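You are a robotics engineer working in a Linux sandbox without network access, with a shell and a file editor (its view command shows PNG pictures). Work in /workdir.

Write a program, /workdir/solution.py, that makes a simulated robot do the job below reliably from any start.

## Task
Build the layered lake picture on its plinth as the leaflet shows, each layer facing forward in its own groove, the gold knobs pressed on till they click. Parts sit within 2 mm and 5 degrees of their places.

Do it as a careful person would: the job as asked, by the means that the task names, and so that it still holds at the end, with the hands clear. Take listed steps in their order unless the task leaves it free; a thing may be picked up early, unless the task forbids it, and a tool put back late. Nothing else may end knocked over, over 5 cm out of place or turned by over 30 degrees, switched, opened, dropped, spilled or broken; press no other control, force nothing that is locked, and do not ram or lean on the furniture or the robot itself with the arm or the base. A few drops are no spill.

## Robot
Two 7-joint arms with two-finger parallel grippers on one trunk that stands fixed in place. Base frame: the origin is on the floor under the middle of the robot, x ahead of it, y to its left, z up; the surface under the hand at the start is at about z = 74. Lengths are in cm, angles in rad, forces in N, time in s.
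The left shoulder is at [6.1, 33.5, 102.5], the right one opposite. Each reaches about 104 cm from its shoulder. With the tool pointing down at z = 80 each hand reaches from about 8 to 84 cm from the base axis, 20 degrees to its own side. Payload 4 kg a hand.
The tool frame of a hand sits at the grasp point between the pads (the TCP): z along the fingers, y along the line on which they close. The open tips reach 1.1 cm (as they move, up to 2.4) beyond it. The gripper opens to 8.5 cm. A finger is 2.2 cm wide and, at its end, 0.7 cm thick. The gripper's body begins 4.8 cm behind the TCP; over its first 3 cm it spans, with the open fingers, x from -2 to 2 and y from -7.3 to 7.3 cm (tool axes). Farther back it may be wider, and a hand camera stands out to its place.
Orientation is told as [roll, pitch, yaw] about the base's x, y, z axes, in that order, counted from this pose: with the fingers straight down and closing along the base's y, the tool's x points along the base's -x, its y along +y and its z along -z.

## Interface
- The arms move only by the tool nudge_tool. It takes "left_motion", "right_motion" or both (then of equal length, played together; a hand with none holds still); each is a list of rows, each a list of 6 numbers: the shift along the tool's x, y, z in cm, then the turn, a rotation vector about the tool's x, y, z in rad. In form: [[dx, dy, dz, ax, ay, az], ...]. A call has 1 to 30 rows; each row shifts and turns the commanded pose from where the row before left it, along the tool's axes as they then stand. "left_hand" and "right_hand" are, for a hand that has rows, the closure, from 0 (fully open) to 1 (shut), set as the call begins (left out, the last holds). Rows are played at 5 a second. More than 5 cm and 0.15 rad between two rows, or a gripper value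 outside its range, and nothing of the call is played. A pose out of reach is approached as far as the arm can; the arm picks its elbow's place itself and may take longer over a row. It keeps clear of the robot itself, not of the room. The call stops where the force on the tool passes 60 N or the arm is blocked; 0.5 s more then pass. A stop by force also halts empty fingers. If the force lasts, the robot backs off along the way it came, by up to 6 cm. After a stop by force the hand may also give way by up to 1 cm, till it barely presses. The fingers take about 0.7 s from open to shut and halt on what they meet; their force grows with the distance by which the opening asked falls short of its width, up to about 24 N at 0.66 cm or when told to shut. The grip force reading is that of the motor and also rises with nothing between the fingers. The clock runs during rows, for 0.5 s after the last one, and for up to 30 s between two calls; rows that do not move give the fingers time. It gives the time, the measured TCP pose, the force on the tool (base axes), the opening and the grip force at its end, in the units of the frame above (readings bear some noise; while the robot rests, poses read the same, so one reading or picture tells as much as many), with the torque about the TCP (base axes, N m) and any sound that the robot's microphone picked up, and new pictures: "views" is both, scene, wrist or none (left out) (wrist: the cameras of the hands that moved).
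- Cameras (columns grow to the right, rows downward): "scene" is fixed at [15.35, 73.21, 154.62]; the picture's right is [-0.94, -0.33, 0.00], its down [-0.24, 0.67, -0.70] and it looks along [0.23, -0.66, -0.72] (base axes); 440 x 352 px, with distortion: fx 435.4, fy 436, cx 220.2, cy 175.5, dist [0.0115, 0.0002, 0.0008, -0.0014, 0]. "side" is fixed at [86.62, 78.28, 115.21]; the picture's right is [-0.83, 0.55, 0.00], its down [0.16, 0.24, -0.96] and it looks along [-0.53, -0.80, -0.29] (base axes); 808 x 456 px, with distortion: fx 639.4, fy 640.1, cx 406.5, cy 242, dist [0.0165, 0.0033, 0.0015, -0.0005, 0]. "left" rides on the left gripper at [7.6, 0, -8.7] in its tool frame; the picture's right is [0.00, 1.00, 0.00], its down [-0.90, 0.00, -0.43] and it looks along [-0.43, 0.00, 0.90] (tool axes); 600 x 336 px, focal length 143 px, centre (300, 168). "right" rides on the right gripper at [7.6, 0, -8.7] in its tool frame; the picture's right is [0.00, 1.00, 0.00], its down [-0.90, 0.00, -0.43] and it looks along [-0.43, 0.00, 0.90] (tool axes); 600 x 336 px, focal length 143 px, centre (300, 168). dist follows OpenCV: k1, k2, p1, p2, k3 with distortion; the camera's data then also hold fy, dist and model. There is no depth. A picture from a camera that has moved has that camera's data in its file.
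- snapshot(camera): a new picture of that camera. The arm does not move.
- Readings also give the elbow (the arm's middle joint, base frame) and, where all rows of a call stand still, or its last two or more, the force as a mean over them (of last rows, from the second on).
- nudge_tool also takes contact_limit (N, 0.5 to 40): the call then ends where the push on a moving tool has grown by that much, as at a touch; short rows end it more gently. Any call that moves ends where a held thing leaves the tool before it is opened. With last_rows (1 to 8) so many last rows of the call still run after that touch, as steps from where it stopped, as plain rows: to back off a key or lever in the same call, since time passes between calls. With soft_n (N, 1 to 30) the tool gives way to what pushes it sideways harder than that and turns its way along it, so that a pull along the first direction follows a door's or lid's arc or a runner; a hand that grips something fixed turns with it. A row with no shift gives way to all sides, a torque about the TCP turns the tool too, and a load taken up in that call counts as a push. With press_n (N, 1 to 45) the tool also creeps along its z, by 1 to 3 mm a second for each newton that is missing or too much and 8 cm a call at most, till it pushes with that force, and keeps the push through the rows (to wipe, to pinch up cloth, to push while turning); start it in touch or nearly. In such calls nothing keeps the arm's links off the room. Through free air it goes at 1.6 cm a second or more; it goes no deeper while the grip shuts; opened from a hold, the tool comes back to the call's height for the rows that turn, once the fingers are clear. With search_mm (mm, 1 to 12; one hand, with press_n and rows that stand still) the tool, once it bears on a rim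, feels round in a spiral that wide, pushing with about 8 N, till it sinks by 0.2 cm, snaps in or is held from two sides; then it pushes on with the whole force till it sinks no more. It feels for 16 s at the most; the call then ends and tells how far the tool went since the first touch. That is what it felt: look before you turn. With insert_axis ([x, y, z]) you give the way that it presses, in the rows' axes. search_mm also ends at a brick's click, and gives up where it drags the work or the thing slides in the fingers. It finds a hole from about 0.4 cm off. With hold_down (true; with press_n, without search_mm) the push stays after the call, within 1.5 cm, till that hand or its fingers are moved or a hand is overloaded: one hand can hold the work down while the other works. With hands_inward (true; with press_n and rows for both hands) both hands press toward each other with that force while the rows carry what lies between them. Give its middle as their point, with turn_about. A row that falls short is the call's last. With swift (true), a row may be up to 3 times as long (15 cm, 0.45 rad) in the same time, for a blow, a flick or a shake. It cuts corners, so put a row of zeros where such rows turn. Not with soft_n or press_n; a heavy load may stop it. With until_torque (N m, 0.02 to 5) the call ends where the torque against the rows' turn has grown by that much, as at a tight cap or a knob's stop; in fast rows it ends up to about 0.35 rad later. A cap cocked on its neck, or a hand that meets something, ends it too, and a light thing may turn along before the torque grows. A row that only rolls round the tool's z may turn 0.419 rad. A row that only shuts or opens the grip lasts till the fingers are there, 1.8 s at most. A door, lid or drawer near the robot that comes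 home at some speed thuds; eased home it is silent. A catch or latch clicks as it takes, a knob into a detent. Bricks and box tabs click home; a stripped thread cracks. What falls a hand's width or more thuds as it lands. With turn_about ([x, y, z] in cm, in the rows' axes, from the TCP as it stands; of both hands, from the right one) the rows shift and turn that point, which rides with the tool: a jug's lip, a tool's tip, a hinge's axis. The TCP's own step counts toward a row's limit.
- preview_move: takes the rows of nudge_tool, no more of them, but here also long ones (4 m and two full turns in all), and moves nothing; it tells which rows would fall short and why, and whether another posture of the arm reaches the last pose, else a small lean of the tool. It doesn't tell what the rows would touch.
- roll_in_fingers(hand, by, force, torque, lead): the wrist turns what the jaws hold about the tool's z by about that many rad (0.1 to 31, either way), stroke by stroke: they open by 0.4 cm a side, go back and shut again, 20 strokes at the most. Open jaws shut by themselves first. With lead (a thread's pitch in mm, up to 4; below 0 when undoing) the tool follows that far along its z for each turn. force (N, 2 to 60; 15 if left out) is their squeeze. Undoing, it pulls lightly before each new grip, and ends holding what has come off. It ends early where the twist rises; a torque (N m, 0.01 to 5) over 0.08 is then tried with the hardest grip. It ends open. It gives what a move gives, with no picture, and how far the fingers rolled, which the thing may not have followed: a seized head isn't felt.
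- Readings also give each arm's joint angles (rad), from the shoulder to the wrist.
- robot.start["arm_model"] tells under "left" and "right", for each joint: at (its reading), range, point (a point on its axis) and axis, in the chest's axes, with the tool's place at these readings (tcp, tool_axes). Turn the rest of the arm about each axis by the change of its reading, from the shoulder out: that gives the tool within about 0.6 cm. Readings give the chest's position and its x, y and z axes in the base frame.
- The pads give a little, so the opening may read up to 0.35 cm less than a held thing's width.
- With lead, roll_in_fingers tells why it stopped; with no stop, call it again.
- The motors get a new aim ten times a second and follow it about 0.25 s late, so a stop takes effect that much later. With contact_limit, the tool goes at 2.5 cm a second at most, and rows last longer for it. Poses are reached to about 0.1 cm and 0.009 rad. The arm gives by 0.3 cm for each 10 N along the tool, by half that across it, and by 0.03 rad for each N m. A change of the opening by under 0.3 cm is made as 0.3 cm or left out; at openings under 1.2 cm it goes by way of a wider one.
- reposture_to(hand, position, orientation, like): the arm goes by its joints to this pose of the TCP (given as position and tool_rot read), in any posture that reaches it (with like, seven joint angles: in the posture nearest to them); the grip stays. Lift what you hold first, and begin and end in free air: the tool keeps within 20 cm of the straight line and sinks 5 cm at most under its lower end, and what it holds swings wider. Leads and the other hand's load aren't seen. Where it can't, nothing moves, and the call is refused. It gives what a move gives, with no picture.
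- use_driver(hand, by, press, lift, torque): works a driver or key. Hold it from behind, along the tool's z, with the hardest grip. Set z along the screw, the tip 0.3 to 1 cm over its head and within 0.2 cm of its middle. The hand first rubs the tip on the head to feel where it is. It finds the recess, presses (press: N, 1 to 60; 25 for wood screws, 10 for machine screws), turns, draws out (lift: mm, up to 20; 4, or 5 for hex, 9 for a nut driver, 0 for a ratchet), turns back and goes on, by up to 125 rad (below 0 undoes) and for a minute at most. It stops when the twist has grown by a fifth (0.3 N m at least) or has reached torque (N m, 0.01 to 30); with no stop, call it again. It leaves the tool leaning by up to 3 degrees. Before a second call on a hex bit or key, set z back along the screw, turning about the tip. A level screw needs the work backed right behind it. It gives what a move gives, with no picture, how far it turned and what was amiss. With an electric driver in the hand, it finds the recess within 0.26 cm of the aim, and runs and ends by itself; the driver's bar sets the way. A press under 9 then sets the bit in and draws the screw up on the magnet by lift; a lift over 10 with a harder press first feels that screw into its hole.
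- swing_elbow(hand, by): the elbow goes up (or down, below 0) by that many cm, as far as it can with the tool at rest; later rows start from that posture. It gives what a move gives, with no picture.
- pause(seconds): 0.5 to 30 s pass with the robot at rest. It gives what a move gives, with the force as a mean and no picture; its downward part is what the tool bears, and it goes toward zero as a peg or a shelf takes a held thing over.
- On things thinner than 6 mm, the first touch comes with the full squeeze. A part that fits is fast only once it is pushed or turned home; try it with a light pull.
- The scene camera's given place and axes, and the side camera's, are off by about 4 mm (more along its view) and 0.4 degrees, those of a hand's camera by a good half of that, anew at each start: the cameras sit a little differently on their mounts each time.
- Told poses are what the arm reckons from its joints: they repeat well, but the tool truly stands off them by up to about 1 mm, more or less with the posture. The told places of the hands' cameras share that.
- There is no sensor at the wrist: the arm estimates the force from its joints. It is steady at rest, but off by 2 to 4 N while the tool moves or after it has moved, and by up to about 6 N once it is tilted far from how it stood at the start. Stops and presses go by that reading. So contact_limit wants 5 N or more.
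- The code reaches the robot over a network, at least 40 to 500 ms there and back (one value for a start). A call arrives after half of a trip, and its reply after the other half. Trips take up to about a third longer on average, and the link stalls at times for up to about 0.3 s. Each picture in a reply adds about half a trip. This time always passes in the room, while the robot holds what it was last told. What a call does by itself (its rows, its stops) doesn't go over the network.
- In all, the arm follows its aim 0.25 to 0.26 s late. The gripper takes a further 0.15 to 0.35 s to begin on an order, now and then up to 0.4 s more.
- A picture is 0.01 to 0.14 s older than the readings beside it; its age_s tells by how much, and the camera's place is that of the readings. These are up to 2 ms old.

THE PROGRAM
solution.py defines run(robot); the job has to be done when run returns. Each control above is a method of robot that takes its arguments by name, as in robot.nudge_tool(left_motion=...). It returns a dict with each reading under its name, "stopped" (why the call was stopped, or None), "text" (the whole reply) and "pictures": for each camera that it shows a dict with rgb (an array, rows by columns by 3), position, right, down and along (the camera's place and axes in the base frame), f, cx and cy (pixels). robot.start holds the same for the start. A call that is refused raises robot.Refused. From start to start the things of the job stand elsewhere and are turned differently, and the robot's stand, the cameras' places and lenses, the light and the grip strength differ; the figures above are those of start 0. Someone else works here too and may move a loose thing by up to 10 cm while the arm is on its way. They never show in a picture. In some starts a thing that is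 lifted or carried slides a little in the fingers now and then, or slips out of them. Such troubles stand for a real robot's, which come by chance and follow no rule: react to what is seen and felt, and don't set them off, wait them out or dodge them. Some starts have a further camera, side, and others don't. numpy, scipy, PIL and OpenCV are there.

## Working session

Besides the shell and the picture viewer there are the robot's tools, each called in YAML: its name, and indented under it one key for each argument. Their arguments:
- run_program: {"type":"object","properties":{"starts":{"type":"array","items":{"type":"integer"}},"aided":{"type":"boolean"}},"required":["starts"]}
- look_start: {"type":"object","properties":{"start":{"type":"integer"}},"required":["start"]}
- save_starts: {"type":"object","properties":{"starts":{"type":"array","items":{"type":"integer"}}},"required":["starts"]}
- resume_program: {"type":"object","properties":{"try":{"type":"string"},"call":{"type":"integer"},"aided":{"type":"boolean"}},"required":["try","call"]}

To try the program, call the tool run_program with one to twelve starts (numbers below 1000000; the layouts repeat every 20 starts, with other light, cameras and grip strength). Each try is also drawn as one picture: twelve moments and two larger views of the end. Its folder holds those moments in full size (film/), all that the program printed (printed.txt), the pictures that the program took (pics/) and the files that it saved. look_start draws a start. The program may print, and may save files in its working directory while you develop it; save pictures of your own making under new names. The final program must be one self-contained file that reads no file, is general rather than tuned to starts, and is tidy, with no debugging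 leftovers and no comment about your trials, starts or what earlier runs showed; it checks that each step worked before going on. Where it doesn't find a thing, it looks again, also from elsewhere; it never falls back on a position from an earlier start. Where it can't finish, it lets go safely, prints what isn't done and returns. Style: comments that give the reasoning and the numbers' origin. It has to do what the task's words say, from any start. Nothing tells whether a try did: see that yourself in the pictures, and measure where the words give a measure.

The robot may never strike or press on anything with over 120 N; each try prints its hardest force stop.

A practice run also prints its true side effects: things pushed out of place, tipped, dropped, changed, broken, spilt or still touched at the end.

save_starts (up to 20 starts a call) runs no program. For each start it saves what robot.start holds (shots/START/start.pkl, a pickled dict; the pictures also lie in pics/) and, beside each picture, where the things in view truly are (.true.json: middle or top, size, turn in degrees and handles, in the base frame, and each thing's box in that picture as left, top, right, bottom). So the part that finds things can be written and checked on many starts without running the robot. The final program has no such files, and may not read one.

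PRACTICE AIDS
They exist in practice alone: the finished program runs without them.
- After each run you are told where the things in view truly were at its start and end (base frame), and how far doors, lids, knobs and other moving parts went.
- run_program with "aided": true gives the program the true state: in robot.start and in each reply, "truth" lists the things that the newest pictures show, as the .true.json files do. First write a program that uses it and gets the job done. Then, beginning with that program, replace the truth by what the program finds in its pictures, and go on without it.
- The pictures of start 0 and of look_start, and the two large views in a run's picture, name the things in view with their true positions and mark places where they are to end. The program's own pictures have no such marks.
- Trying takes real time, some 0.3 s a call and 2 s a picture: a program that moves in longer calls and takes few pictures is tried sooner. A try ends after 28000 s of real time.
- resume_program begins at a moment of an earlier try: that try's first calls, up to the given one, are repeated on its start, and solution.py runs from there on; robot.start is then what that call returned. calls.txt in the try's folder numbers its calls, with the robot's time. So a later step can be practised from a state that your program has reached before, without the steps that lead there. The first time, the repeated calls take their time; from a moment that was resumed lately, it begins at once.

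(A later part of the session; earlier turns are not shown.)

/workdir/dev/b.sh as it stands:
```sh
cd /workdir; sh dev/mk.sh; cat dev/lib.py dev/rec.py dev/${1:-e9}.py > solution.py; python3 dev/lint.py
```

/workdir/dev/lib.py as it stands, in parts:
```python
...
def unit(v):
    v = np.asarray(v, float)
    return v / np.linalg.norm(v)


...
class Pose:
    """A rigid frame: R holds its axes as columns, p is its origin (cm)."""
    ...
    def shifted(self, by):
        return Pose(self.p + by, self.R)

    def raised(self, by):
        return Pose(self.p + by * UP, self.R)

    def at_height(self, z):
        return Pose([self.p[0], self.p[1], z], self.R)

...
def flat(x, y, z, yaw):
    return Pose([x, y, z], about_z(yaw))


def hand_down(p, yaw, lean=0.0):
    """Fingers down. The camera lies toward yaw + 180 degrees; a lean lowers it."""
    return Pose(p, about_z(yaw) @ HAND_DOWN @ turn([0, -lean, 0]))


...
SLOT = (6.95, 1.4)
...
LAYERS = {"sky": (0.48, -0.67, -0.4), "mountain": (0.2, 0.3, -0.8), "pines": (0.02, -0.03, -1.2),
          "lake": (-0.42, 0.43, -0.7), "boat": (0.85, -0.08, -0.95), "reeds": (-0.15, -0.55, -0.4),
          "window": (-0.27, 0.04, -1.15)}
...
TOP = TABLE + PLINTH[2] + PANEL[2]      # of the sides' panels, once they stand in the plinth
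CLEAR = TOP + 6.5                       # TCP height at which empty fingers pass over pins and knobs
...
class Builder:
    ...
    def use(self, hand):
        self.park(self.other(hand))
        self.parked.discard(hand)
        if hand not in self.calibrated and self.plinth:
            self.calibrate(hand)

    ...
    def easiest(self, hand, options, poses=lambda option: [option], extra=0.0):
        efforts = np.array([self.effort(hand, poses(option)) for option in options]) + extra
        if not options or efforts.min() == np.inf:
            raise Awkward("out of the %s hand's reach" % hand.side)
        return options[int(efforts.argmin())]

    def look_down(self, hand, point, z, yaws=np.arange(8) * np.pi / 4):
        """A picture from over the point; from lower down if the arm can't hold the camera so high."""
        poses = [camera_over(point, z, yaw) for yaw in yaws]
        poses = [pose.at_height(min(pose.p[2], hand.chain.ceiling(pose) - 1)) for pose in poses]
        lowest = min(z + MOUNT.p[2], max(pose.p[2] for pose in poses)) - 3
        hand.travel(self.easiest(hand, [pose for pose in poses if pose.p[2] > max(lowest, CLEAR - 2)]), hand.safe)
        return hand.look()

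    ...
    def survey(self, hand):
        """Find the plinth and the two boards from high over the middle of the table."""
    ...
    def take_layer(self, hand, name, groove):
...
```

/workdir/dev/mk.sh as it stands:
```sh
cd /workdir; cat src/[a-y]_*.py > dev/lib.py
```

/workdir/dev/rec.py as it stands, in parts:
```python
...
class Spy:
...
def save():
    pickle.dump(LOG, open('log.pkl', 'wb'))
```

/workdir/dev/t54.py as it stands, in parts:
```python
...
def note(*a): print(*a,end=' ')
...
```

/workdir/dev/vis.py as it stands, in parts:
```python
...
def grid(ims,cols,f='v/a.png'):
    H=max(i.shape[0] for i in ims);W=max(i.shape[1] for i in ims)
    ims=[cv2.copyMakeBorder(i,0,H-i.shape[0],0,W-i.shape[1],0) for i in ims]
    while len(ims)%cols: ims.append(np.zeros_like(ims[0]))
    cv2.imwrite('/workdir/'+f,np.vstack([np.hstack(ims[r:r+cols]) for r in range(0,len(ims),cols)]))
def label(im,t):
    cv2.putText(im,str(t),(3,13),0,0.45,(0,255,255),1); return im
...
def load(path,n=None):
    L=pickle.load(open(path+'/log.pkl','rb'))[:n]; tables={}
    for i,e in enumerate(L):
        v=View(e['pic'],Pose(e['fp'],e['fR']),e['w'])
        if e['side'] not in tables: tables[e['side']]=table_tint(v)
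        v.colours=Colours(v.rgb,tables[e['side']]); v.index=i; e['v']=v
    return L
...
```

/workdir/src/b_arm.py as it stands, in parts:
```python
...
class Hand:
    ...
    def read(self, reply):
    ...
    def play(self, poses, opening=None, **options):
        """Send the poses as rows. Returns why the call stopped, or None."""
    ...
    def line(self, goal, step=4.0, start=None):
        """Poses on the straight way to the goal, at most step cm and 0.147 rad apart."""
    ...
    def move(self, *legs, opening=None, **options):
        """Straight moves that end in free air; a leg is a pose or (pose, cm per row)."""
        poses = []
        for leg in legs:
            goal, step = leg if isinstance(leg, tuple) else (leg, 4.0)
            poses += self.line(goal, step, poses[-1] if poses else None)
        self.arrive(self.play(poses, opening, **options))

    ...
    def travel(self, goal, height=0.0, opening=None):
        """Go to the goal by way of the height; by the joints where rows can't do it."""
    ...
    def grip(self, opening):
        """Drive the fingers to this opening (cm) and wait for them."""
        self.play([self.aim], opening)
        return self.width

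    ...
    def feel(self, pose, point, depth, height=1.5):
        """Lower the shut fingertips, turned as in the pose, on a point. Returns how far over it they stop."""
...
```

```bash
cd /workdir; grep -H "left the tool" runs/*/notes.txt | cut -c6-200 | sed 's/notes.txt://' | awk '{print substr($0,1,170)}'; ls runs | wc -l; ls runs/021_start201; sed -n 245,262p src/n_small.py
```

```text
011_start33/   #97 t170 nudge l {} [ 49.28  19.73 101.17] F [ 1.   0.2 -0.2] w 0.0 stopped in row 9 (left hand): the held thing left the tool 
017_start18/   #222 t382 nudge r {} [ 40.2  -13.28  94.66] F [-0.8 -1.8 -1.7] w 0.0 heard: thud | stopped in row 9 (right hand): the held thing left the tool 
017_start22/   #93 t171 nudge l {} [ 38.47  27.94 101.11] F [ 1.3 -0.9  1.1] w 0.0 stopped in row 5 (left hand): the held thing left the tool 
018_start21/   #21 t33 nudge r {'right_hand': 0.7470588235294118} [ 46.01 -15.54  78.32] F [ 0.2 -0.4  0. ] w 2.15 heard: crack | stopped in row 1 (right hand): the held 
021_start200/   #250 t391 nudge l {} [ 45.69  27.21 101.07] F [-0.1 -0.8  0. ] w 0.0 stopped in row 5 (left hand): the held thing left the tool 
021_start201/   #142 t305 nudge l {} [ 60.43  28.02 100.17] F [ 0.3  0.5 -0.4] w 0.0 stopped in row 4 (left hand): the held thing left the tool 
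021_start207/   #279 t454 nudge r {'right_hand': 0.7494117647058823} [ 58.49 -21.69  77.47] F [-0.3  0.5  2.8] w 2.29 stopped in row 3 (right hand): the held thing left t
021_start208/   #292 t463 nudge r {} [ 33.89 -21.07  78.06] F [-0.6  0.3 -1.6] w 2.29 stopped in row 1 (right hand): the held thing left the tool 
021_start211/   #239 t383 nudge r {'contact_limit': 6} [ 37.59 -10.22  88.42] F [-1.5  2.2  3.5] w 1.41 stopped in row 7 (right hand): the held thing left the tool 
021_start211/   #240 t384 nudge r {} [ 37.6  -10.23  92.46] F [ 0.   2.4 -0.5] w 0.99 stopped in row 2 (right hand): the held thing left the tool 
100
calls.txt
film
film.png
log.pkl
notes.txt
pics
printed.txt
solution.py
                raise Awkward("the %s is easier for the other hand" % kind.name)
            found = self.inspect(hand, kind, put([0, 0, kind.middle]))
            if found is None:
                raise Trouble("the %s has rolled away" % kind.name)
        raise Awkward("the %s can't be gripped as it lies" % kind.name)

    def place_knob(self, hand, seat):
        """Put a knob loosely over its pin. Returns the tool's pose there and the middle of the knob's top."""
        top = Pose([0, SLOT[1], PANEL[2] + PLATE[2]])
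        held, put = self.fetch_small(hand, Knob, self.plinth * seat)
        grip = (self.plinth * seat).inv * put * held.inv
        # The frame has some play on the plinth, so the pin is found from the plate, seen from right above it.
        view = self.hover(hand, lambda plinth: self.lookout(Knob, plinth * seat * grip), held, [-1, -1, 0], [1, 1, 3.5])
        plate, fit = refine([view], self.plinth * top, fitted_plate_edges, [0.15, 0.15, 0.03, 0, 0, 0.01], (3, 1.5))
        note("  plate", view.index, fit.x[:3], np.degrees(fit.x[5]), fit.error[:2], fit.count, fit.sought)
        home = plate * top.inv * seat * grip
        depth = PIN - PLATE[2]
        # A touch off the pin's middle tells how far the knob has slid in the pads.
```

View /workdir/start0/pics/000_side.png

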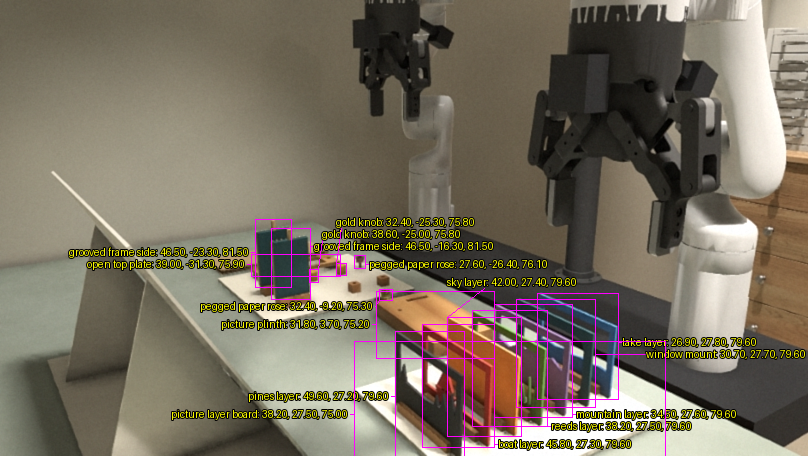

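```bash
cd /workdir; cat > dev/t60.py <<'E'
exec(open('/workdir/dev/vis.py').read())
ims=[]
for run,n in (('017_start22',93),('021_start200',250),('021_start201',142),('011_start33',97)):
    L=pickle.load(open(f'runs/{run}/log.pkl','rb'))
    ks=[i for i,e in enumerate(L) if e['n']>n][:3]
    for k in ks[:2]:
        e=L[k]; im=np.ascontiguousarray(np.asarray(e['pic']['rgb'])[:,:,::-1]); ims.append(label(im,f"{run} {k} {e['tag']}"))
    if ks: print(run,[(t['name'],t['centre'],t['yaw'],t['tilt']) for t in L[ks[0]]['truth'] if t['tilt']>2 and t['size'][0]>10])
    del L
grid(ims,2)
E
python3 dev/t60.py
```

```text
017_start22 [('reeds layer', [42.8, 28.2, 79.6], -88.0, 6), ('mountain layer', [40.7, 28.6, 80.0], -88.0, 28)]
021_start200 [('reeds layer', [37.8, 27.5, 79.6], -91.0, 6), ('boat layer', [43.1, 27.4, 76.1], -91.0, 90)]
021_start201 [('reeds layer', [52.3, 28.1, 79.6], -92.0, 6), ('boat layer', [56.5, 27.9, 78.5], -92.0, 58)]
011_start33 [('boat layer', [46.3, 33.5, 79.6], -90.0, 3), ('pines layer', [49.3, 25.7, 79.6], -69.0, 8)]
```

View /workdir/v/a.png

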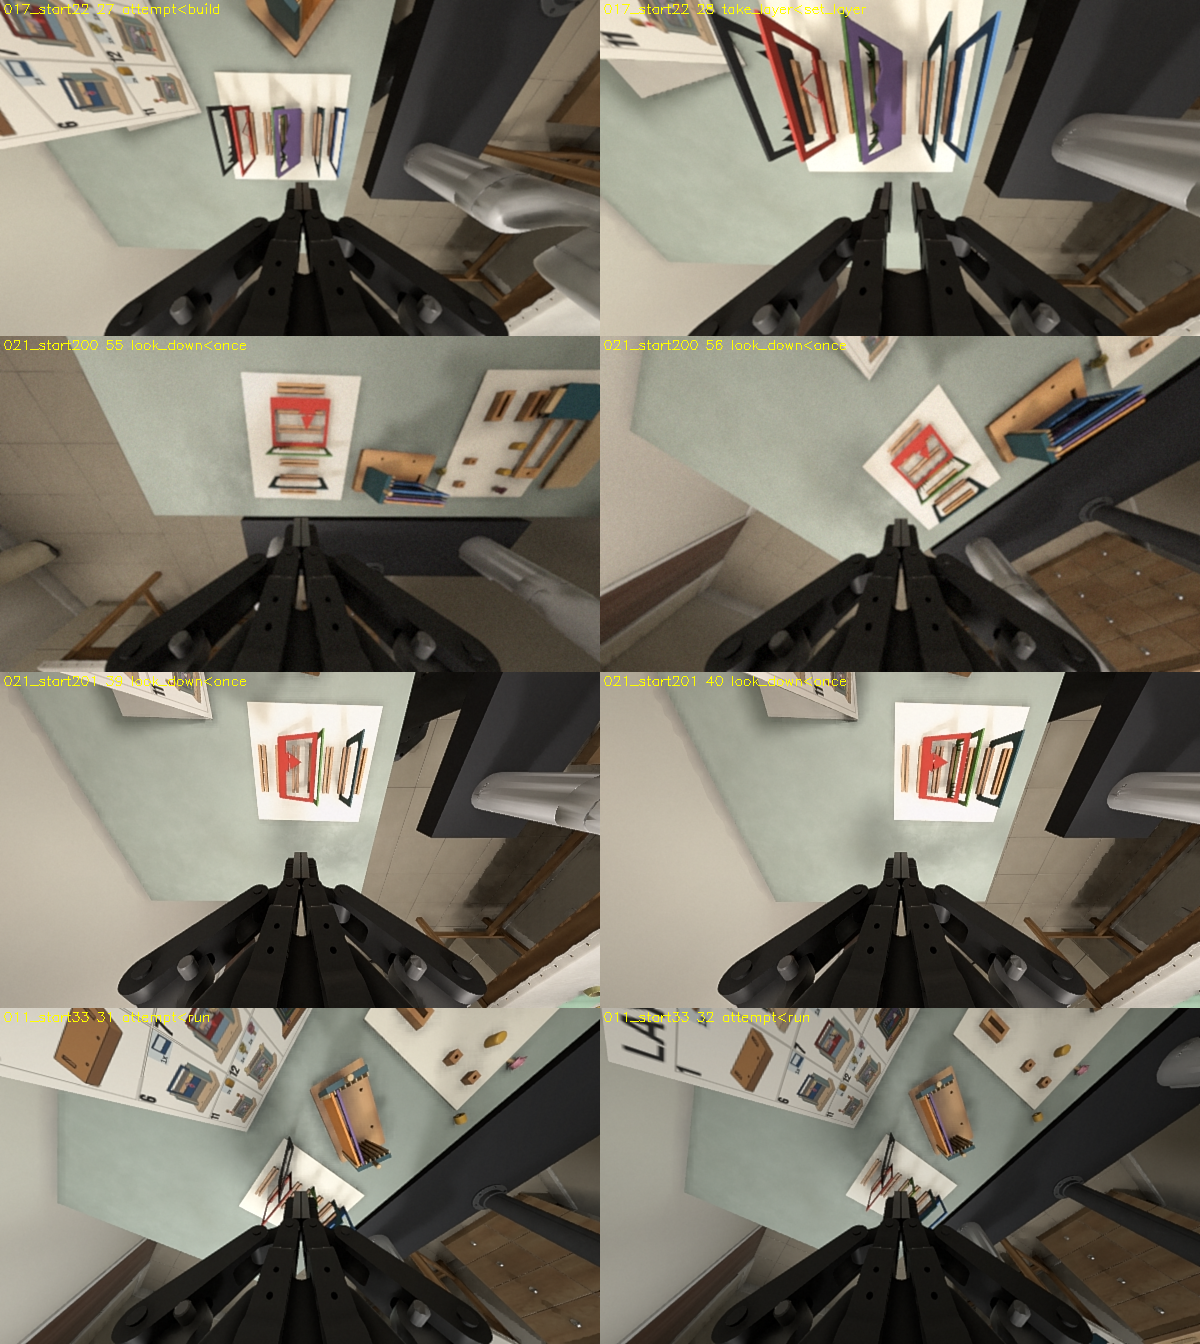

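```bash
cd /workdir; cat > dev/e13.py <<'E'

def run(robot):
    robot=Spy(robot); b=Builder(robot); rng=np.random.default_rng()
    def tr(name):
        return [t for t in robot.truth if t['name'].startswith(name)]
    def looks(h,p,n=4):
        for d in ([-9,-7],[9,-7],[9,7],[-9,7])[:n]:
            try: b.look_down(h, p[:2]+d, TOP+20)
            except Trouble as why: note('no look',why)
    try:
        b.use(b.right); b.survey(b.right); b.use(b.right); h=b.left; b.use(h)
        k=int(rng.choice([0,1,1,2,2,3,3,4,5,6])); names=list(LAYERS)
        groove=Pose([0,SLOT[1],0])
        for j,name in enumerate(names[:k+1]):
            held=b.take_layer(h,name,groove); h.safe=CLEAR+8.5; h.move((h.aim.raised(1.6),0.8))
            if j<k:
                spot=[(38,24),(56,24),(47,38)][min(j,2)]
                h.travel(hand_down([spot[0],b.rack_board.p[1]+spot[1],97],h.aim.yaw+rng.uniform(-.6,.6)),h.safe)
                h.grip(1.5); h.origin=None; h.safe=CLEAR
                if j<2:
                    p=h.aim.p.copy(); looks(h,p,2); t=tr(name); print('table',t and (t[0]['name'],t[0]['centre'],t[0]['yaw'],t[0]['tilt']),robot.n)
                    if j==1 and t and t[0]['tilt']>80:
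                        P=flat(*t[0]['centre'],np.radians(t[0]['yaw'])); out=[]
                        for y in (2.6,-2.6,7):
                            tool=b.easiest(h,[hand_down(P.p,P.yaw+a) for a in (0,np.pi)])
                            h.travel(tool.at_height(82),82)
                            out.append(h.feel(tool,np.r_[P([0,y,0])[:2],74],0.3,1.2)); h.move(h.aim.raised(3))
                        print('touch',np.array(out))
                continue
            h.move(h.aim.at_height(rng.uniform(90,96)))
            goal=h.aim.at_height(101); side=rng.random()<0.3
            rows=h.line(goal)
            if side:
                h.play(rows); rows=h.line(goal.shifted(14*unit((b.plinth.p-goal.p)*[1,1,0])))
            p=h.aim.p.copy()
            h.play(rows,1.3); h.origin=None; h.safe=CLEAR; h.grip(0); n=robot.n
            pickle.dump(dict(name=name,n=n,plinth=b.plinth.__dict__,board=b.board.__dict__,rack_board=b.rack_board.__dict__,rack_pose=b.rack_pose.__dict__,rack=b.rack,
                 fix={x.side:x.fix.__dict__ for x in (b.left,b.right)},table={x.side:x.table for x in (b.left,b.right)},bias={x.side:x.bias for x in (b.left,b.right)}),open('state.pkl','wb'))
            looks(h,p)
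            print('DROP',name,'side' if side else 'up','call',n,[(t['name'],t['centre'],t['yaw'],t['tilt']) for t in robot.truth if t['size'][0]==12.9 and (t['tilt']>1 and t['centre'][2]>74.5 or t['name'].startswith(name))])
    except Exception:
        note(traceback.format_exc()[-900:]); print('CRASH')
    finally: save()
E
sh dev/b.sh e13
```

```text
never used: ['TRUTH', 'build', 'os', 'run']
unused in run {'held'}
```

run_program:
  starts: [0,1,2,4,6,7,8,10,13,15,18,30]
  aided: true

```text
start 0: the program ran to its end; ended at 179 s after 103 calls; force stops 0; side effects: none; picture: runs/022_start0/film.png
truly, at the start (base frame, cm): picture plinth middle [31.8, 3.7, 75.2], turned 86.0 degrees; grooved frame side middle [46.5, -16.3, 81.5], turned -90.0 degrees; grooved frame side middle [46.5, -23.3, 81.5], turned -90.0 degrees; window mount middle [30.7, 27.7, 79.6], turned -92.0 degrees; reeds layer middle [38.2, 27.5, 79.6], turned -92.0 degrees; boat layer middle [45.8, 27.3, 79.6], turned -92.0 degrees; lake layer middle [26.9, 27.8, 79.6], turned -92.0 degrees; pines layer middle [49.6, 27.2, 79.6], turned -92.0 degrees; mountain layer middle [34.5, 27.6, 79.6], turned -92.0 degrees; sky layer middle [42.0, 27.4, 79.6], turned -92.0 degrees; open top plate middle [39.0, -31.3, 75.9], turned 0.0 degrees; pegged paper rose middle [27.6, -26.4, 76.1], turned -43.0 degrees; pegged paper rose middle [32.4, -9.2, 75.3], turned 166.0 degrees; gold knob middle [38.6, -25.0, 75.8], turned -116.0 degrees; gold knob middle [32.4, -25.3, 75.8], turned 178.0 degrees; picture layer board middle [38.2, 27.5, 75.0], turned -92.0 degrees
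truly, at the end (base frame, cm): picture plinth middle [31.8, 3.7, 75.2], turned 86.0 degrees; grooved frame side middle [46.5, -16.3, 81.5], turned -90.0 degrees; grooved frame side middle [46.5, -23.3, 81.5], turned -90.0 degrees; window mount middle [30.6, 27.7, 79.6], turned -92.0 degrees; reeds layer middle [37.8, 27.5, 79.6], turned -92.0 degrees; boat layer middle [40.9, 23.9, 78.5], turned -92.0 degrees; lake layer middle [43.8, 71.6, 74.1], turned 69.0 degrees; pines layer middle [51.3, 62.8, 74.1], turned 57.0 degrees; mountain layer middle [60.3, 48.6, 74.1], turned 56.0 degrees; sky layer middle [33.0, 53.3, 74.1], turned 69.0 degrees; open top plate middle [39.0, -31.3, 75.9], turned 0.0 degrees; pegged paper rose middle [27.6, -26.4, 76.1], turned -43.0 degrees; pegged paper rose middle [32.4, -9.2, 75.3], turned 166.0 degrees; gold knob middle [38.6, -25.0, 75.8], turned -116.0 degrees; gold knob middle [32.4, -25.3, 75.8], turned 178.0 degrees; picture layer board middle [38.2, 27.5, 75.0], turned -92.0 degrees
table ('sky layer', [33.0, 53.3, 74.1], 69.0, 90) 35
table ('mountain layer', [60.3, 48.6, 74.1], 56.0, 90) 48
touch [ 0.18  0.18 -0.08]
DROP boat side call 94 [('reeds layer', [37.8, 27.5, 79.6], -92.0, 6), ('boat layer', [40.9, 23.9, 78.5], -92.0, 41)]

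start 1: the program ran to its end; ended at 125 s after 75 calls; force stops 0; side effects: sb sky on the floor; picture: runs/022_start1/film.png
truly, at the start (base frame, cm): picture plinth middle [55.5, 1.6, 75.2], turned 80.0 degrees; grooved frame side middle [61.5, -16.3, 81.5], turned -90.0 degrees; grooved frame side middle [61.5, -23.3, 81.5], turned -90.0 degrees; window mount middle [45.2, 28.3, 79.6], turned -92.0 degrees; reeds layer middle [52.8, 28.1, 79.6], turned -92.0 degrees; boat layer middle [60.4, 27.9, 79.6], turned -92.0 degrees; lake layer middle [41.4, 28.4, 79.6], turned -92.0 degrees; pines layer middle [64.2, 27.8, 79.6], turned -92.0 degrees; mountain layer middle [49.0, 28.2, 79.6], turned -92.0 degrees; sky layer middle [56.6, 28.0, 79.6], turned -92.0 degrees; open top plate middle [54.0, -31.3, 75.9], turned 0.0 degrees; pegged paper rose middle [46.0, -15.5, 76.1], turned -56.0 degrees; pegged paper rose middle [40.1, -28.7, 76.1], turned -170.0 degrees; gold knob middle [52.9, -11.4, 75.8], turned -52.0 degrees; gold knob middle [40.9, -20.1, 75.8], turned 16.0 degrees; picture layer board middle [52.8, 28.1, 75.0], turned -92.0 degrees
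truly, at the end (base frame, cm): picture plinth middle [55.5, 1.6, 75.2], turned 80.0 degrees; grooved frame side middle [61.5, -16.3, 81.5], turned -90.0 degrees; grooved frame side middle [61.5, -23.3, 81.5], turned -90.0 degrees; window mount middle [45.5, 28.3, 79.6], turned -92.0 degrees; reeds layer middle [52.8, 28.1, 79.6], turned -92.0 degrees; boat layer middle [60.4, 27.9, 79.6], turned -92.0 degrees; lake layer middle [44.5, 23.4, 79.6], turned -92.0 degrees; pines layer middle [41.9, 67.1, 74.1], turned 73.0 degrees; mountain layer middle [55.9, 50.9, 78.8], turned 85.0 degrees; sky layer middle [27.7, 48.8, 0.1], turned -11.0 degrees; open top plate middle [54.0, -31.3, 75.9], turned 0.0 degrees; pegged paper rose middle [46.0, -15.5, 76.1], turned -56.0 degrees; pegged paper rose middle [40.1, -28.7, 76.1], turned -170.0 degrees; gold knob middle [52.9, -11.4, 75.8], turned -52.0 degrees; gold knob middle [40.9, -20.1, 75.8], turned 16.0 degrees; cardboard base middle [55.2, -43.9, 74.5], turned 92.0 degrees
table ('sky layer', [27.7, 48.8, 0.1], -11.0, 90) 34
table ('mountain layer', [55.9, 50.9, 78.8], 85.0, 0) 47
DROP lake side call 67 [('window mount', [45.5, 28.3, 79.6], -92.0, 3), ('lake layer', [44.5, 23.4, 79.6], -92.0, 8)]

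start 2: the program ran to its end; ended at 130 s after 75 calls; force stops 0; side effects: none; picture: runs/022_start2/film.png
truly, at the start (base frame, cm): picture plinth middle [39.2, 2.7, 75.2], turned 52.0 degrees; grooved frame side middle [51.5, -16.3, 81.5], turned -90.0 degrees; grooved frame side middle [51.5, -23.3, 81.5], turned -90.0 degrees; window mount middle [34.7, 27.9, 79.6], turned -88.0 degrees; reeds layer middle [42.3, 28.2, 79.6], turned -88.0 degrees; boat layer middle [49.9, 28.5, 79.6], turned -88.0 degrees; lake layer middle [30.9, 27.8, 79.6], turned -88.0 degrees; pines layer middle [53.7, 28.7, 79.6], turned -88.0 degrees; mountain layer middle [38.5, 28.1, 79.6], turned -88.0 degrees; sky layer middle [46.1, 28.4, 79.6], turned -88.0 degrees; open top plate middle [44.0, -31.3, 75.9], turned 0.0 degrees; pegged paper rose middle [32.3, -30.6, 76.1], turned 161.0 degrees; pegged paper rose middle [40.3, -16.8, 76.4], turned 44.0 degrees; gold knob middle [27.4, -25.5, 74.9], turned -102.0 degrees; gold knob middle [36.2, -9.6, 74.9], turned 178.0 degrees; picture frame board middle [44.0, -23.5, 75.2], turned -90.0 degrees
truly, at the end (base frame, cm): picture plinth middle [39.2, 2.7, 75.2], turned 52.0 degrees; grooved frame side middle [51.5, -16.3, 81.5], turned -90.0 degrees; grooved frame side middle [51.5, -23.3, 81.5], turned -90.0 degrees; window mount middle [34.7, 27.9, 79.6], turned -88.0 degrees; reeds layer middle [42.3, 28.2, 79.6], turned -88.0 degrees; boat layer middle [49.9, 28.5, 79.6], turned -88.0 degrees; lake layer middle [32.6, 22.6, 79.6], turned -89.0 degrees; pines layer middle [41.9, 67.4, 74.1], turned 78.0 degrees; mountain layer middle [56.0, 50.8, 78.8], turned 84.0 degrees; sky layer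 middle [43.3, 52.2, 74.1], turned 89.0 degrees; open top plate middle [44.0, -31.3, 75.9], turned 0.0 degrees; pegged paper rose middle [32.3, -30.6, 76.1], turned 161.0 degrees; pegged paper rose middle [40.3, -16.8, 76.4], turned 44.0 degrees; gold knob middle [27.4, -25.5, 74.9], turned -102.0 degrees; gold knob middle [36.2, -9.6, 74.9], turned 178.0 degrees; cardboard base middle [47.4, -43.3, 74.5], turned 88.0 degrees
table ('sky layer', [43.3, 52.2, 74.1], 89.0, 90) 34
table ('mountain layer', [56.0, 50.8, 78.8], 84.0, 0) 47
DROP lake side call 67 [('lake layer', [32.6, 22.6, 79.6], -89.0, 0)]

start 4: the program ran to its end; ended at 139 s after 81 calls; force stops 0; side effects: none; picture: runs/022_start4/film.png
truly, at the start (base frame, cm): picture plinth middle [42.7, -3.2, 75.2], turned 119.0 degrees; grooved frame side middle [46.5, -22.0, 81.5], turned -91.0 degrees; grooved frame side middle [46.4, -29.0, 81.5], turned -91.0 degrees; window mount middle [31.4, 23.5, 79.6], turned -90.0 degrees; reeds layer middle [39.0, 23.5, 79.6], turned -90.0 degrees; boat layer middle [46.6, 23.5, 79.6], turned -90.0 degrees; lake layer middle [27.6, 23.5, 79.6], turned -90.0 degrees; pines layer middle [50.4, 23.5, 79.6], turned -90.0 degrees; mountain layer middle [35.2, 23.5, 79.6], turned -90.0 degrees; sky layer middle [42.8, 23.5, 79.6], turned -90.0 degrees; open top plate middle [38.8, -36.9, 75.9], turned -1.0 degrees; pegged paper rose middle [30.1, -19.9, 76.4], turned -35.0 degrees; pegged paper rose middle [40.1, -23.4, 76.1], turned 178.0 degrees; gold knob middle [26.5, -30.8, 75.8], turned 90.0 degrees; gold knob middle [29.0, -10.8, 75.0], turned 160.0 degrees; lake picture leaflet middle [67.5, -10.8, 87.3], turned -82.0 degrees
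truly, at the end (base frame, cm): picture plinth middle [42.7, -3.2, 75.2], turned 119.0 degrees; grooved frame side middle [46.5, -22.0, 81.5], turned -91.0 degrees; grooved frame side middle [46.4, -29.0, 81.5], turned -91.0 degrees; window mount middle [31.4, 23.5, 79.6], turned -90.0 degrees; reeds layer middle [39.0, 23.5, 79.6], turned -90.0 degrees; boat layer middle [46.2, 23.5, 79.6], turned -90.0 degrees; lake layer middle [27.6, 23.5, 79.6], turned -90.0 degrees; pines layer middle [47.7, 18.8, 79.4], turned -91.0 degrees; mountain layer middle [61.3, 46.9, 74.1], turned 86.0 degrees; sky layer middle [32.8, 48.0, 74.1], turned 84.0 degrees; open top plate middle [38.8, -36.9, 75.9], turned -1.0 degrees; pegged paper rose middle [30.1, -19.9, 76.4], turned -35.0 degrees; pegged paper rose middle [40.1, -23.4, 76.1], turned 178.0 degrees; gold knob middle [26.5, -30.8, 75.8], turned 90.0 degrees; gold knob middle [29.0, -10.8, 75.0], turned 160.0 degrees; picture layer board middle [39.0, 23.5, 75.0], turned -90.0 degrees
table ('sky layer', [32.8, 48.0, 74.1], 84.0, 90) 33
table ('mountain layer', [61.3, 46.9, 74.1], 86.0, 90) 46
touch [ 0.3   0.28 -0.02]
DROP pines side call 73 [('boat layer', [46.2, 23.5, 79.6], -90.0, 5), ('pines layer', [47.7, 18.8, 79.4], -91.0, 18)]

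start 6: the program ran to its end; ended at 169 s after 86 calls; force stops 0; side effects: none; picture: runs/022_start6/film.png
truly, at the start (base frame, cm): picture plinth middle [55.6, 3.3, 75.2], turned 14.0 degrees; grooved frame side middle [60.3, -16.6, 81.5], turned -91.0 degrees; grooved frame side middle [60.1, -23.6, 81.5], turned -91.0 degrees; window mount middle [44.2, 26.6, 79.6], turned -93.0 degrees; reeds layer middle [51.8, 26.3, 79.6], turned -93.0 degrees; boat layer middle [59.4, 25.9, 79.6], turned -93.0 degrees; lake layer middle [40.4, 26.8, 79.6], turned -93.0 degrees; pines layer middle [63.2, 25.7, 79.6], turned -93.0 degrees; mountain layer middle [48.0, 26.4, 79.6], turned -93.0 degrees; sky layer middle [55.6, 26.1, 79.6], turned -93.0 degrees; open top plate middle [52.4, -31.4, 75.9], turned -1.0 degrees; pegged paper rose middle [49.5, -9.8, 74.8], turned 55.0 degrees; pegged paper rose middle [39.1, -25.8, 76.1], turned 37.0 degrees; gold knob middle [56.9, -9.7, 74.9], turned 174.0 degrees; gold knob middle [44.3, -9.8, 74.9], turned -2.0 degrees; picture frame board middle [52.6, -23.6, 75.2], turned -91.0 degrees
truly, at the end (base frame, cm): picture plinth middle [55.6, 3.3, 75.2], turned 14.0 degrees; grooved frame side middle [60.3, -16.6, 81.5], turned -91.0 degrees; grooved frame side middle [60.1, -23.6, 81.5], turned -91.0 degrees; window mount middle [44.2, 26.6, 79.6], turned -93.0 degrees; reeds layer middle [51.4, 26.3, 79.6], turned -93.0 degrees; boat layer middle [54.5, 18.6, 78.3], turned -91.0 degrees; lake layer middle [42.2, 62.3, 74.3], turned 100.0 degrees; pines layer middle [52.2, 65.1, 74.1], turned 102.0 degrees; mountain layer middle [56.8, 49.0, 78.8], turned 120.0 degrees; sky layer middle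 [32.9, 52.4, 74.1], turned 62.0 degrees; open top plate middle [52.4, -31.4, 75.9], turned -1.0 degrees; pegged paper rose middle [49.5, -9.8, 74.8], turned 55.0 degrees; pegged paper rose middle [39.1, -25.8, 76.1], turned 37.0 degrees; gold knob middle [56.9, -9.7, 74.9], turned 174.0 degrees; gold knob middle [44.3, -9.8, 74.9], turned -2.0 degrees; picture layer board middle [51.8, 26.3, 75.0], turned -93.0 degrees
table ('sky layer', [38.2, 50.2, 78.8], 64.0, 0) 34
table ('mountain layer', [56.8, 49.0, 78.8], 120.0, 0) 49
DROP boat side call 78 [('reeds layer', [51.4, 26.3, 79.6], -93.0, 6), ('boat layer', [54.5, 18.6, 78.3], -91.0, 45)]

start 7: the program ran to its end; ended at 148 s after 82 calls; force stops 0; side effects: none; picture: runs/022_start7/film.png
truly, at the start (base frame, cm): picture plinth middle [42.9, -12.7, 75.2], turned 57.0 degrees; grooved frame side middle [51.9, -31.2, 81.5], turned -89.0 degrees; grooved frame side middle [52.0, -38.2, 81.5], turned -89.0 degrees; window mount middle [36.4, 13.5, 79.6], turned -90.0 degrees; reeds layer middle [44.0, 13.5, 79.6], turned -90.0 degrees; boat layer middle [51.6, 13.5, 79.6], turned -90.0 degrees; lake layer middle [32.6, 13.5, 79.6], turned -90.0 degrees; pines layer middle [55.4, 13.5, 79.6], turned -90.0 degrees; mountain layer middle [40.2, 13.5, 79.6], turned -90.0 degrees; sky layer middle [47.8, 13.5, 79.6], turned -90.0 degrees; open top plate middle [44.7, -46.4, 75.9], turned 1.0 degrees; pegged paper rose middle [35.3, -36.0, 76.1], turned -10.0 degrees; pegged paper rose middle [59.0, -21.7, 75.3], turned 18.0 degrees; gold knob middle [32.7, -44.8, 75.8], turned 143.0 degrees; gold knob middle [45.6, -26.6, 75.8], turned 178.0 degrees; picture layer board middle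 [44.0, 13.5, 75.0], turned -90.0 degrees
truly, at the end (base frame, cm): picture plinth middle [42.9, -12.7, 75.2], turned 57.0 degrees; grooved frame side middle [51.9, -31.2, 81.5], turned -89.0 degrees; grooved frame side middle [52.0, -38.2, 81.5], turned -89.0 degrees; window mount middle [36.4, 13.5, 79.6], turned -90.0 degrees; reeds layer middle [44.0, 13.5, 79.6], turned -90.0 degrees; boat layer middle [51.2, 13.5, 79.6], turned -90.0 degrees; lake layer middle [32.6, 13.5, 79.6], turned -90.0 degrees; pines layer middle [52.8, 12.1, 80.5], turned -90.0 degrees; mountain layer middle [50.9, 38.1, 74.4], turned 83.0 degrees; sky layer middle [43.1, 35.9, 74.1], turned 72.0 degrees; open top plate middle [44.7, -46.4, 75.9], turned 1.0 degrees; pegged paper rose middle [35.3, -36.0, 76.1], turned -10.0 degrees; pegged paper rose middle [59.0, -21.7, 75.3], turned 18.0 degrees; gold knob middle [32.7, -44.8, 75.8], turned 143.0 degrees; gold knob middle [45.6, -26.6, 75.8], turned 178.0 degrees; picture layer board middle [44.0, 13.5, 75.0], turned -90.0 degrees
table ('sky layer', [43.1, 35.9, 74.1], 72.0, 90) 34
table ('mountain layer', [50.9, 38.1, 74.4], 83.0, 88) 48
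touch [0.52 0.33 0.26]
DROP pines side call 74 [('boat layer', [51.2, 13.5, 79.6], -90.0, 5), ('pines layer', [52.8, 12.1, 80.5], -90.0, 23)]

start 8: the program ran to its end; ended at 175 s after 98 calls; force stops 0; side effects: none; picture: runs/022_start8/film.png
truly, at the start (base frame, cm): picture plinth middle [52.0, -2.4, 75.2], turned -83.0 degrees; grooved frame side middle [56.5, -21.2, 81.5], turned -90.0 degrees; grooved frame side middle [56.5, -28.2, 81.5], turned -90.0 degrees; window mount middle [39.2, 23.5, 79.6], turned -88.0 degrees; reeds layer middle [46.8, 23.8, 79.6], turned -88.0 degrees; boat layer middle [54.4, 24.0, 79.6], turned -88.0 degrees; lake layer middle [35.4, 23.4, 79.6], turned -88.0 degrees; pines layer middle [58.2, 24.1, 79.6], turned -88.0 degrees; mountain layer middle [43.0, 23.7, 79.6], turned -88.0 degrees; sky layer middle [50.6, 23.9, 79.6], turned -88.0 degrees; open top plate middle [49.0, -36.3, 75.9], turned 0.0 degrees; pegged paper rose middle [47.8, -25.7, 76.1], turned 95.0 degrees; pegged paper rose middle [34.1, -21.6, 75.3], turned -17.0 degrees; gold knob middle [38.0, -10.4, 75.0], turned 126.0 degrees; gold knob middle [36.0, -35.5, 75.8], turned 106.0 degrees; picture layer board middle [46.8, 23.8, 75.0], turned -88.0 degrees
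truly, at the end (base frame, cm): picture plinth middle [52.0, -2.4, 75.2], turned -83.0 degrees; grooved frame side middle [56.5, -21.2, 81.5], turned -90.0 degrees; grooved frame side middle [56.5, -28.2, 81.5], turned -90.0 degrees; window mount middle [39.2, 23.5, 79.6], turned -88.0 degrees; reeds layer middle [46.3, 23.8, 79.6], turned -88.0 degrees; boat layer middle [50.5, 23.9, 78.5], turned -88.0 degrees; lake layer middle [47.2, 61.7, 78.8], turned 86.0 degrees; pines layer middle [41.9, 62.1, 74.1], turned 85.0 degrees; mountain layer middle [50.7, 46.8, 74.1], turned 98.0 degrees; sky layer middle [32.8, 48.4, 74.1], turned 82.0 degrees; open top plate middle [49.0, -36.3, 75.9], turned 0.0 degrees; pegged paper rose middle [47.8, -25.7, 76.1], turned 95.0 degrees; pegged paper rose middle [34.1, -21.6, 75.3], turned -17.0 degrees; gold knob middle [38.0, -10.4, 75.0], turned 126.0 degrees; gold knob middle [36.0, -35.5, 75.8], turned 106.0 degrees; picture layer board middle [46.8, 23.8, 75.0], turned -88.0 degrees
table ('sky layer', [32.8, 48.4, 74.1], 82.0, 90) 33
table ('mountain layer', [50.7, 46.8, 74.1], 98.0, 90) 47
touch [ 0.25  0.26 -0.05]
DROP boat up call 90 [('reeds layer', [46.3, 23.8, 79.6], -88.0, 6), ('boat layer', [50.5, 23.9, 78.5], -88.0, 58)]

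start 10: the program ran to its end; ended at 195 s after 112 calls; force stops 0; side effects: none; picture: runs/022_start10/film.png
truly, at the start (base frame, cm): picture plinth middle [35.7, -5.6, 75.2], turned 179.0 degrees; grooved frame side middle [46.5, -21.2, 81.5], turned -90.0 degrees; grooved frame side middle [46.5, -28.2, 81.5], turned -90.0 degrees; window mount middle [30.4, 19.9, 79.6], turned -92.0 degrees; reeds layer middle [38.0, 19.6, 79.6], turned -92.0 degrees; boat layer middle [45.6, 19.3, 79.6], turned -92.0 degrees; lake layer middle [26.6, 20.1, 79.6], turned -92.0 degrees; pines layer middle [49.4, 19.1, 79.6], turned -92.0 degrees; mountain layer middle [34.2, 19.8, 79.6], turned -92.0 degrees; sky layer middle [41.8, 19.5, 79.6], turned -92.0 degrees; open top plate middle [39.0, -36.3, 75.9], turned 0.0 degrees; pegged paper rose middle [36.7, -18.5, 75.6], turned -39.0 degrees; pegged paper rose middle [29.5, -22.9, 76.1], turned -134.0 degrees; gold knob middle [26.9, -31.1, 75.8], turned -34.0 degrees; gold knob middle [40.5, -16.1, 75.8], turned 152.0 degrees; lake picture leaflet middle [69.6, -5.3, 87.3], turned -95.0 degrees
truly, at the end (base frame, cm): picture plinth middle [35.7, -5.6, 75.2], turned 179.0 degrees; grooved frame side middle [46.5, -21.2, 81.5], turned -90.0 degrees; grooved frame side middle [46.5, -28.2, 81.5], turned -90.0 degrees; window mount middle [30.4, 19.9, 79.6], turned -92.0 degrees; reeds layer middle [42.6, 14.7, 75.9], turned -92.0 degrees; boat layer middle [42.5, 55.4, 74.6], turned 117.0 degrees; lake layer middle [53.0, 54.6, 74.3], turned 91.0 degrees; pines layer middle [42.2, 56.2, 74.1], turned 104.0 degrees; mountain layer middle [60.4, 40.6, 74.1], turned 56.0 degrees; sky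 layer middle [32.9, 43.2, 74.1], turned 94.0 degrees; open top plate middle [39.0, -36.3, 75.9], turned 0.0 degrees; pegged paper rose middle [36.7, -18.5, 75.6], turned -39.0 degrees; pegged paper rose middle [29.5, -22.9, 76.1], turned -134.0 degrees; gold knob middle [26.9, -31.1, 75.8], turned -34.0 degrees; gold knob middle [40.5, -16.1, 75.8], turned 152.0 degrees; picture layer board middle [38.0, 19.6, 75.0], turned -92.0 degrees
table ('sky layer', [32.9, 43.2, 74.1], 94.0, 90) 35
table ('mountain layer', [60.4, 40.6, 74.1], 56.0, 90) 49
touch [ 0.29  0.3  -0.03]
DROP reeds side call 104 [('reeds layer', [42.6, 14.7, 75.9], -92.0, 94), ('boat layer', [42.5, 55.4, 74.6], 117.0, 90)]

start 13: the program ran to its end; ended at 191 s after 102 calls; force stops 0; side effects: sb lake on the floor; picture: runs/022_start13/film.png
truly, at the start (base frame, cm): picture plinth middle [43.8, 8.6, 75.2], turned -26.0 degrees; grooved frame side middle [46.9, -10.5, 81.5], turned -86.0 degrees; grooved frame side middle [47.3, -17.5, 81.5], turned -86.0 degrees; window mount middle [31.4, 33.5, 79.6], turned -90.0 degrees; reeds layer middle [39.0, 33.5, 79.6], turned -90.0 degrees; boat layer middle [46.6, 33.5, 79.6], turned -90.0 degrees; lake layer middle [27.6, 33.5, 79.6], turned -90.0 degrees; pines layer middle [50.4, 33.5, 79.6], turned -90.0 degrees; mountain layer middle [35.2, 33.5, 79.6], turned -90.0 degrees; sky layer middle [42.8, 33.5, 79.6], turned -90.0 degrees; open top plate middle [40.4, -26.0, 75.9], turned 4.0 degrees; pegged paper rose middle [24.6, -17.7, 74.8], turned -106.0 degrees; pegged paper rose middle [41.0, -19.3, 76.1], turned -12.0 degrees; gold knob middle [31.6, -16.5, 75.8], turned 115.0 degrees; gold knob middle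 [22.9, -6.1, 74.9], turned 84.0 degrees; picture layer board middle [39.0, 33.5, 75.0], turned -90.0 degrees
truly, at the end (base frame, cm): picture plinth middle [43.8, 8.6, 75.2], turned -26.0 degrees; grooved frame side middle [46.9, -10.5, 81.5], turned -86.0 degrees; grooved frame side middle [47.3, -17.5, 81.5], turned -86.0 degrees; window mount middle [31.4, 33.5, 79.6], turned -90.0 degrees; reeds layer middle [38.5, 33.5, 79.6], turned -90.0 degrees; boat layer middle [42.7, 33.5, 78.5], turned -90.0 degrees; lake layer middle [43.0, 128.6, 0.1], turned 125.0 degrees; pines layer middle [42.3, 73.7, 74.1], turned 66.0 degrees; mountain layer middle [50.7, 56.9, 74.3], turned 84.0 degrees; sky layer middle [43.4, 57.3, 74.1], turned 87.0 degrees; open top plate middle [40.4, -26.0, 75.9], turned 4.0 degrees; pegged paper rose middle [24.6, -17.7, 74.8], turned -106.0 degrees; pegged paper rose middle [41.0, -19.3, 76.1], turned -12.0 degrees; gold knob middle [31.6, -16.5, 75.8], turned 115.0 degrees; gold knob middle [22.9, -6.1, 74.9], turned 84.0 degrees; picture layer board middle [39.0, 33.5, 75.0], turned -90.0 degrees
table ('sky layer', [43.4, 57.3, 74.1], 86.0, 90) 35
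table ('mountain layer', [50.7, 56.9, 74.3], 84.0, 88) 48
touch [0.51 0.32 0.22]
DROP boat up call 94 [('reeds layer', [38.5, 33.5, 79.6], -90.0, 6), ('boat layer', [42.7, 33.5, 78.5], -90.0, 58)]

start 15: the program ran to its end; ended at 239 s after 110 calls; force stops 0; side effects: none; picture: runs/022_start15/film.png
truly, at the start (base frame, cm): picture plinth middle [38.6, 9.6, 75.2], turned 9.0 degrees; grooved frame side middle [46.5, -11.2, 81.5], turned -90.0 degrees; grooved frame side middle [46.5, -18.2, 81.5], turned -90.0 degrees; window mount middle [30.8, 32.2, 79.6], turned -94.0 degrees; reeds layer middle [38.4, 31.7, 79.6], turned -94.0 degrees; boat layer middle [46.0, 31.2, 79.6], turned -94.0 degrees; lake layer middle [27.0, 32.5, 79.6], turned -94.0 degrees; pines layer middle [49.7, 30.9, 79.6], turned -94.0 degrees; mountain layer middle [34.6, 32.0, 79.6], turned -94.0 degrees; sky layer middle [42.2, 31.4, 79.6], turned -94.0 degrees; open top plate middle [39.0, -26.3, 75.9], turned 0.0 degrees; pegged paper rose middle [38.9, -4.7, 74.8], turned -22.0 degrees; pegged paper rose middle [47.1, -1.3, 75.3], turned -145.0 degrees; gold knob middle [22.6, -10.1, 74.9], turned 88.0 degrees; gold knob middle [28.5, -8.1, 75.8], turned -158.0 degrees; lake picture leaflet middle [68.5, 0.4, 87.3], turned -85.0 degrees
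truly, at the end (base frame, cm): picture plinth middle [38.6, 9.6, 75.2], turned 9.0 degrees; grooved frame side middle [46.5, -11.2, 81.5], turned -90.0 degrees; grooved frame side middle [46.5, -18.2, 81.5], turned -90.0 degrees; window mount middle [30.8, 32.2, 79.6], turned -94.0 degrees; reeds layer middle [43.1, 31.3, 75.9], turned -94.0 degrees; boat layer middle [51.4, 72.3, 74.6], turned 119.0 degrees; lake layer middle [45.4, 75.4, 74.4], turned 72.0 degrees; pines layer middle [42.6, 73.0, 74.1], turned 55.0 degrees; mountain layer middle [50.7, 56.0, 74.4], turned 75.0 degrees; sky layer middle [43.3, 55.0, 74.1], turned 82.0 degrees; open top plate middle [39.0, -26.3, 75.9], turned 0.0 degrees; pegged paper rose middle [38.9, -4.7, 74.8], turned -22.0 degrees; pegged paper rose middle [47.1, -1.3, 75.3], turned -145.0 degrees; gold knob middle [22.6, -10.1, 74.9], turned 88.0 degrees; gold knob middle [28.5, -8.1, 75.8], turned -158.0 degrees; picture layer board middle [38.4, 31.7, 75.0], turned -94.0 degrees
table ('sky layer', [43.3, 55.0, 74.1], 82.0, 90) 34
table ('mountain layer', [50.7, 56.0, 74.4], 75.0, 88) 47
touch [0.53 0.35 0.23]
DROP reeds up call 102 [('reeds layer', [43.1, 31.3, 75.9], -94.0, 97), ('boat layer', [51.4, 72.3, 74.6], 119.0, 92)]

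start 18: the program ran to its end; ended at 150 s after 76 calls; force stops 0; side effects: none; picture: runs/022_start18/film.png
truly, at the start (base frame, cm): picture plinth middle [48.6, -1.0, 75.2], turned 13.0 degrees; grooved frame side middle [56.5, -21.3, 81.5], turned -90.0 degrees; grooved frame side middle [56.5, -28.3, 81.5], turned -90.0 degrees; window mount middle [41.9, 21.4, 79.6], turned -86.0 degrees; reeds layer middle [49.5, 21.9, 79.6], turned -86.0 degrees; boat layer middle [57.0, 22.4, 79.6], turned -86.0 degrees; lake layer middle [38.1, 21.1, 79.6], turned -86.0 degrees; pines layer middle [60.8, 22.6, 79.6], turned -86.0 degrees; mountain layer middle [45.7, 21.6, 79.6], turned -86.0 degrees; sky layer middle [53.2, 22.1, 79.6], turned -86.0 degrees; open top plate middle [49.0, -36.3, 75.9], turned 0.0 degrees; pegged paper rose middle [47.2, -12.1, 75.3], turned -15.0 degrees; pegged paper rose middle [35.8, -35.2, 76.1], turned 10.0 degrees; gold knob middle [34.1, -26.8, 75.0], turned -112.0 degrees; gold knob middle [48.4, -27.7, 75.8], turned 93.0 degrees; picture layer board middle [49.5, 21.9, 75.0], turned -86.0 degrees
truly, at the end (base frame, cm): picture plinth middle [48.6, -1.0, 75.2], turned 13.0 degrees; grooved frame side middle [56.5, -21.3, 81.5], turned -90.0 degrees; grooved frame side middle [56.5, -28.3, 81.5], turned -90.0 degrees; window mount middle [41.9, 21.4, 79.6], turned -86.0 degrees; reeds layer middle [49.5, 21.9, 79.6], turned -86.0 degrees; boat layer middle [58.3, 34.4, 75.2], turned -51.0 degrees; lake layer middle [52.2, 58.8, 74.4], turned 79.0 degrees; pines layer middle [43.0, 62.7, 74.3], turned 65.0 degrees; mountain layer middle [60.4, 48.7, 74.3], turned 125.0 degrees; sky layer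 middle [42.3, 49.0, 74.1], turned 126.0 degrees; open top plate middle [49.0, -36.3, 75.9], turned 0.0 degrees; pegged paper rose middle [47.2, -12.1, 75.3], turned -15.0 degrees; pegged paper rose middle [35.8, -35.2, 76.1], turned 10.0 degrees; gold knob middle [34.1, -26.8, 75.0], turned -112.0 degrees; gold knob middle [48.4, -27.7, 75.8], turned 93.0 degrees; picture layer board middle [49.5, 21.9, 75.0], turned -86.0 degrees
table ('sky layer', [42.4, 49.0, 74.1], 126.0, 90) 35
table ('mountain layer', [56.0, 45.7, 78.8], 122.0, 0) 50
CRASH

start 30: the program ran to its end; ended at 94 s after 53 calls; force stops 0; side effects: none; picture: runs/022_start30/film.png
truly, at the start (base frame, cm): picture plinth middle [35.7, -5.6, 75.2], turned 179.0 degrees; grooved frame side middle [46.5, -21.2, 81.5], turned -90.0 degrees; grooved frame side middle [46.5, -28.2, 81.5], turned -90.0 degrees; window mount middle [30.4, 19.9, 79.6], turned -92.0 degrees; reeds layer middle [38.0, 19.6, 79.6], turned -92.0 degrees; boat layer middle [45.6, 19.3, 79.6], turned -92.0 degrees; lake layer middle [26.6, 20.1, 79.6], turned -92.0 degrees; pines layer middle [49.4, 19.1, 79.6], turned -92.0 degrees; mountain layer middle [34.2, 19.8, 79.6], turned -92.0 degrees; sky layer middle [41.8, 19.5, 79.6], turned -92.0 degrees; open top plate middle [39.0, -36.3, 75.9], turned 0.0 degrees; pegged paper rose middle [36.7, -18.5, 75.6], turned -39.0 degrees; pegged paper rose middle [29.5, -22.9, 76.1], turned -134.0 degrees; gold knob middle [26.9, -31.1, 75.8], turned -34.0 degrees; gold knob middle [40.5, -16.1, 75.8], turned 152.0 degrees; lake picture leaflet middle [69.6, -5.3, 87.3], turned -95.0 degrees
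truly, at the end (base frame, cm): picture plinth middle [35.7, -5.6, 75.2], turned 179.0 degrees; grooved frame side middle [46.5, -21.2, 81.5], turned -90.0 degrees; grooved frame side middle [46.5, -28.2, 81.5], turned -90.0 degrees; window mount middle [30.4, 19.9, 79.6], turned -92.0 degrees; reeds layer middle [38.4, 19.6, 79.6], turned -92.0 degrees; boat layer middle [45.6, 19.3, 79.6], turned -92.0 degrees; lake layer middle [26.6, 20.1, 79.6], turned -92.0 degrees; pines layer middle [49.4, 19.1, 79.6], turned -92.0 degrees; mountain layer middle [36.8, 14.3, 79.4], turned -94.0 degrees; sky layer middle [33.7, 46.9, 74.1], turned 56.0 degrees; open top plate middle [39.0, -36.3, 75.9], turned 0.0 degrees; pegged paper rose middle [36.7, -18.5, 75.6], turned -39.0 degrees; pegged paper rose middle [29.5, -22.9, 76.1], turned -134.0 degrees; gold knob middle [26.9, -31.1, 75.8], turned -34.0 degrees; gold knob middle [40.5, -16.1, 75.8], turned 152.0 degrees; cardboard base middle [36.2, -49.2, 74.5], turned 92.0 degrees
table ('sky layer', [33.7, 46.9, 74.1], 56.0, 90) 34
DROP mountain side call 45 [('reeds layer', [38.4, 19.6, 79.6], -92.0, 6), ('mountain layer', [36.8, 14.3, 79.4], -94.0, 18)]
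```

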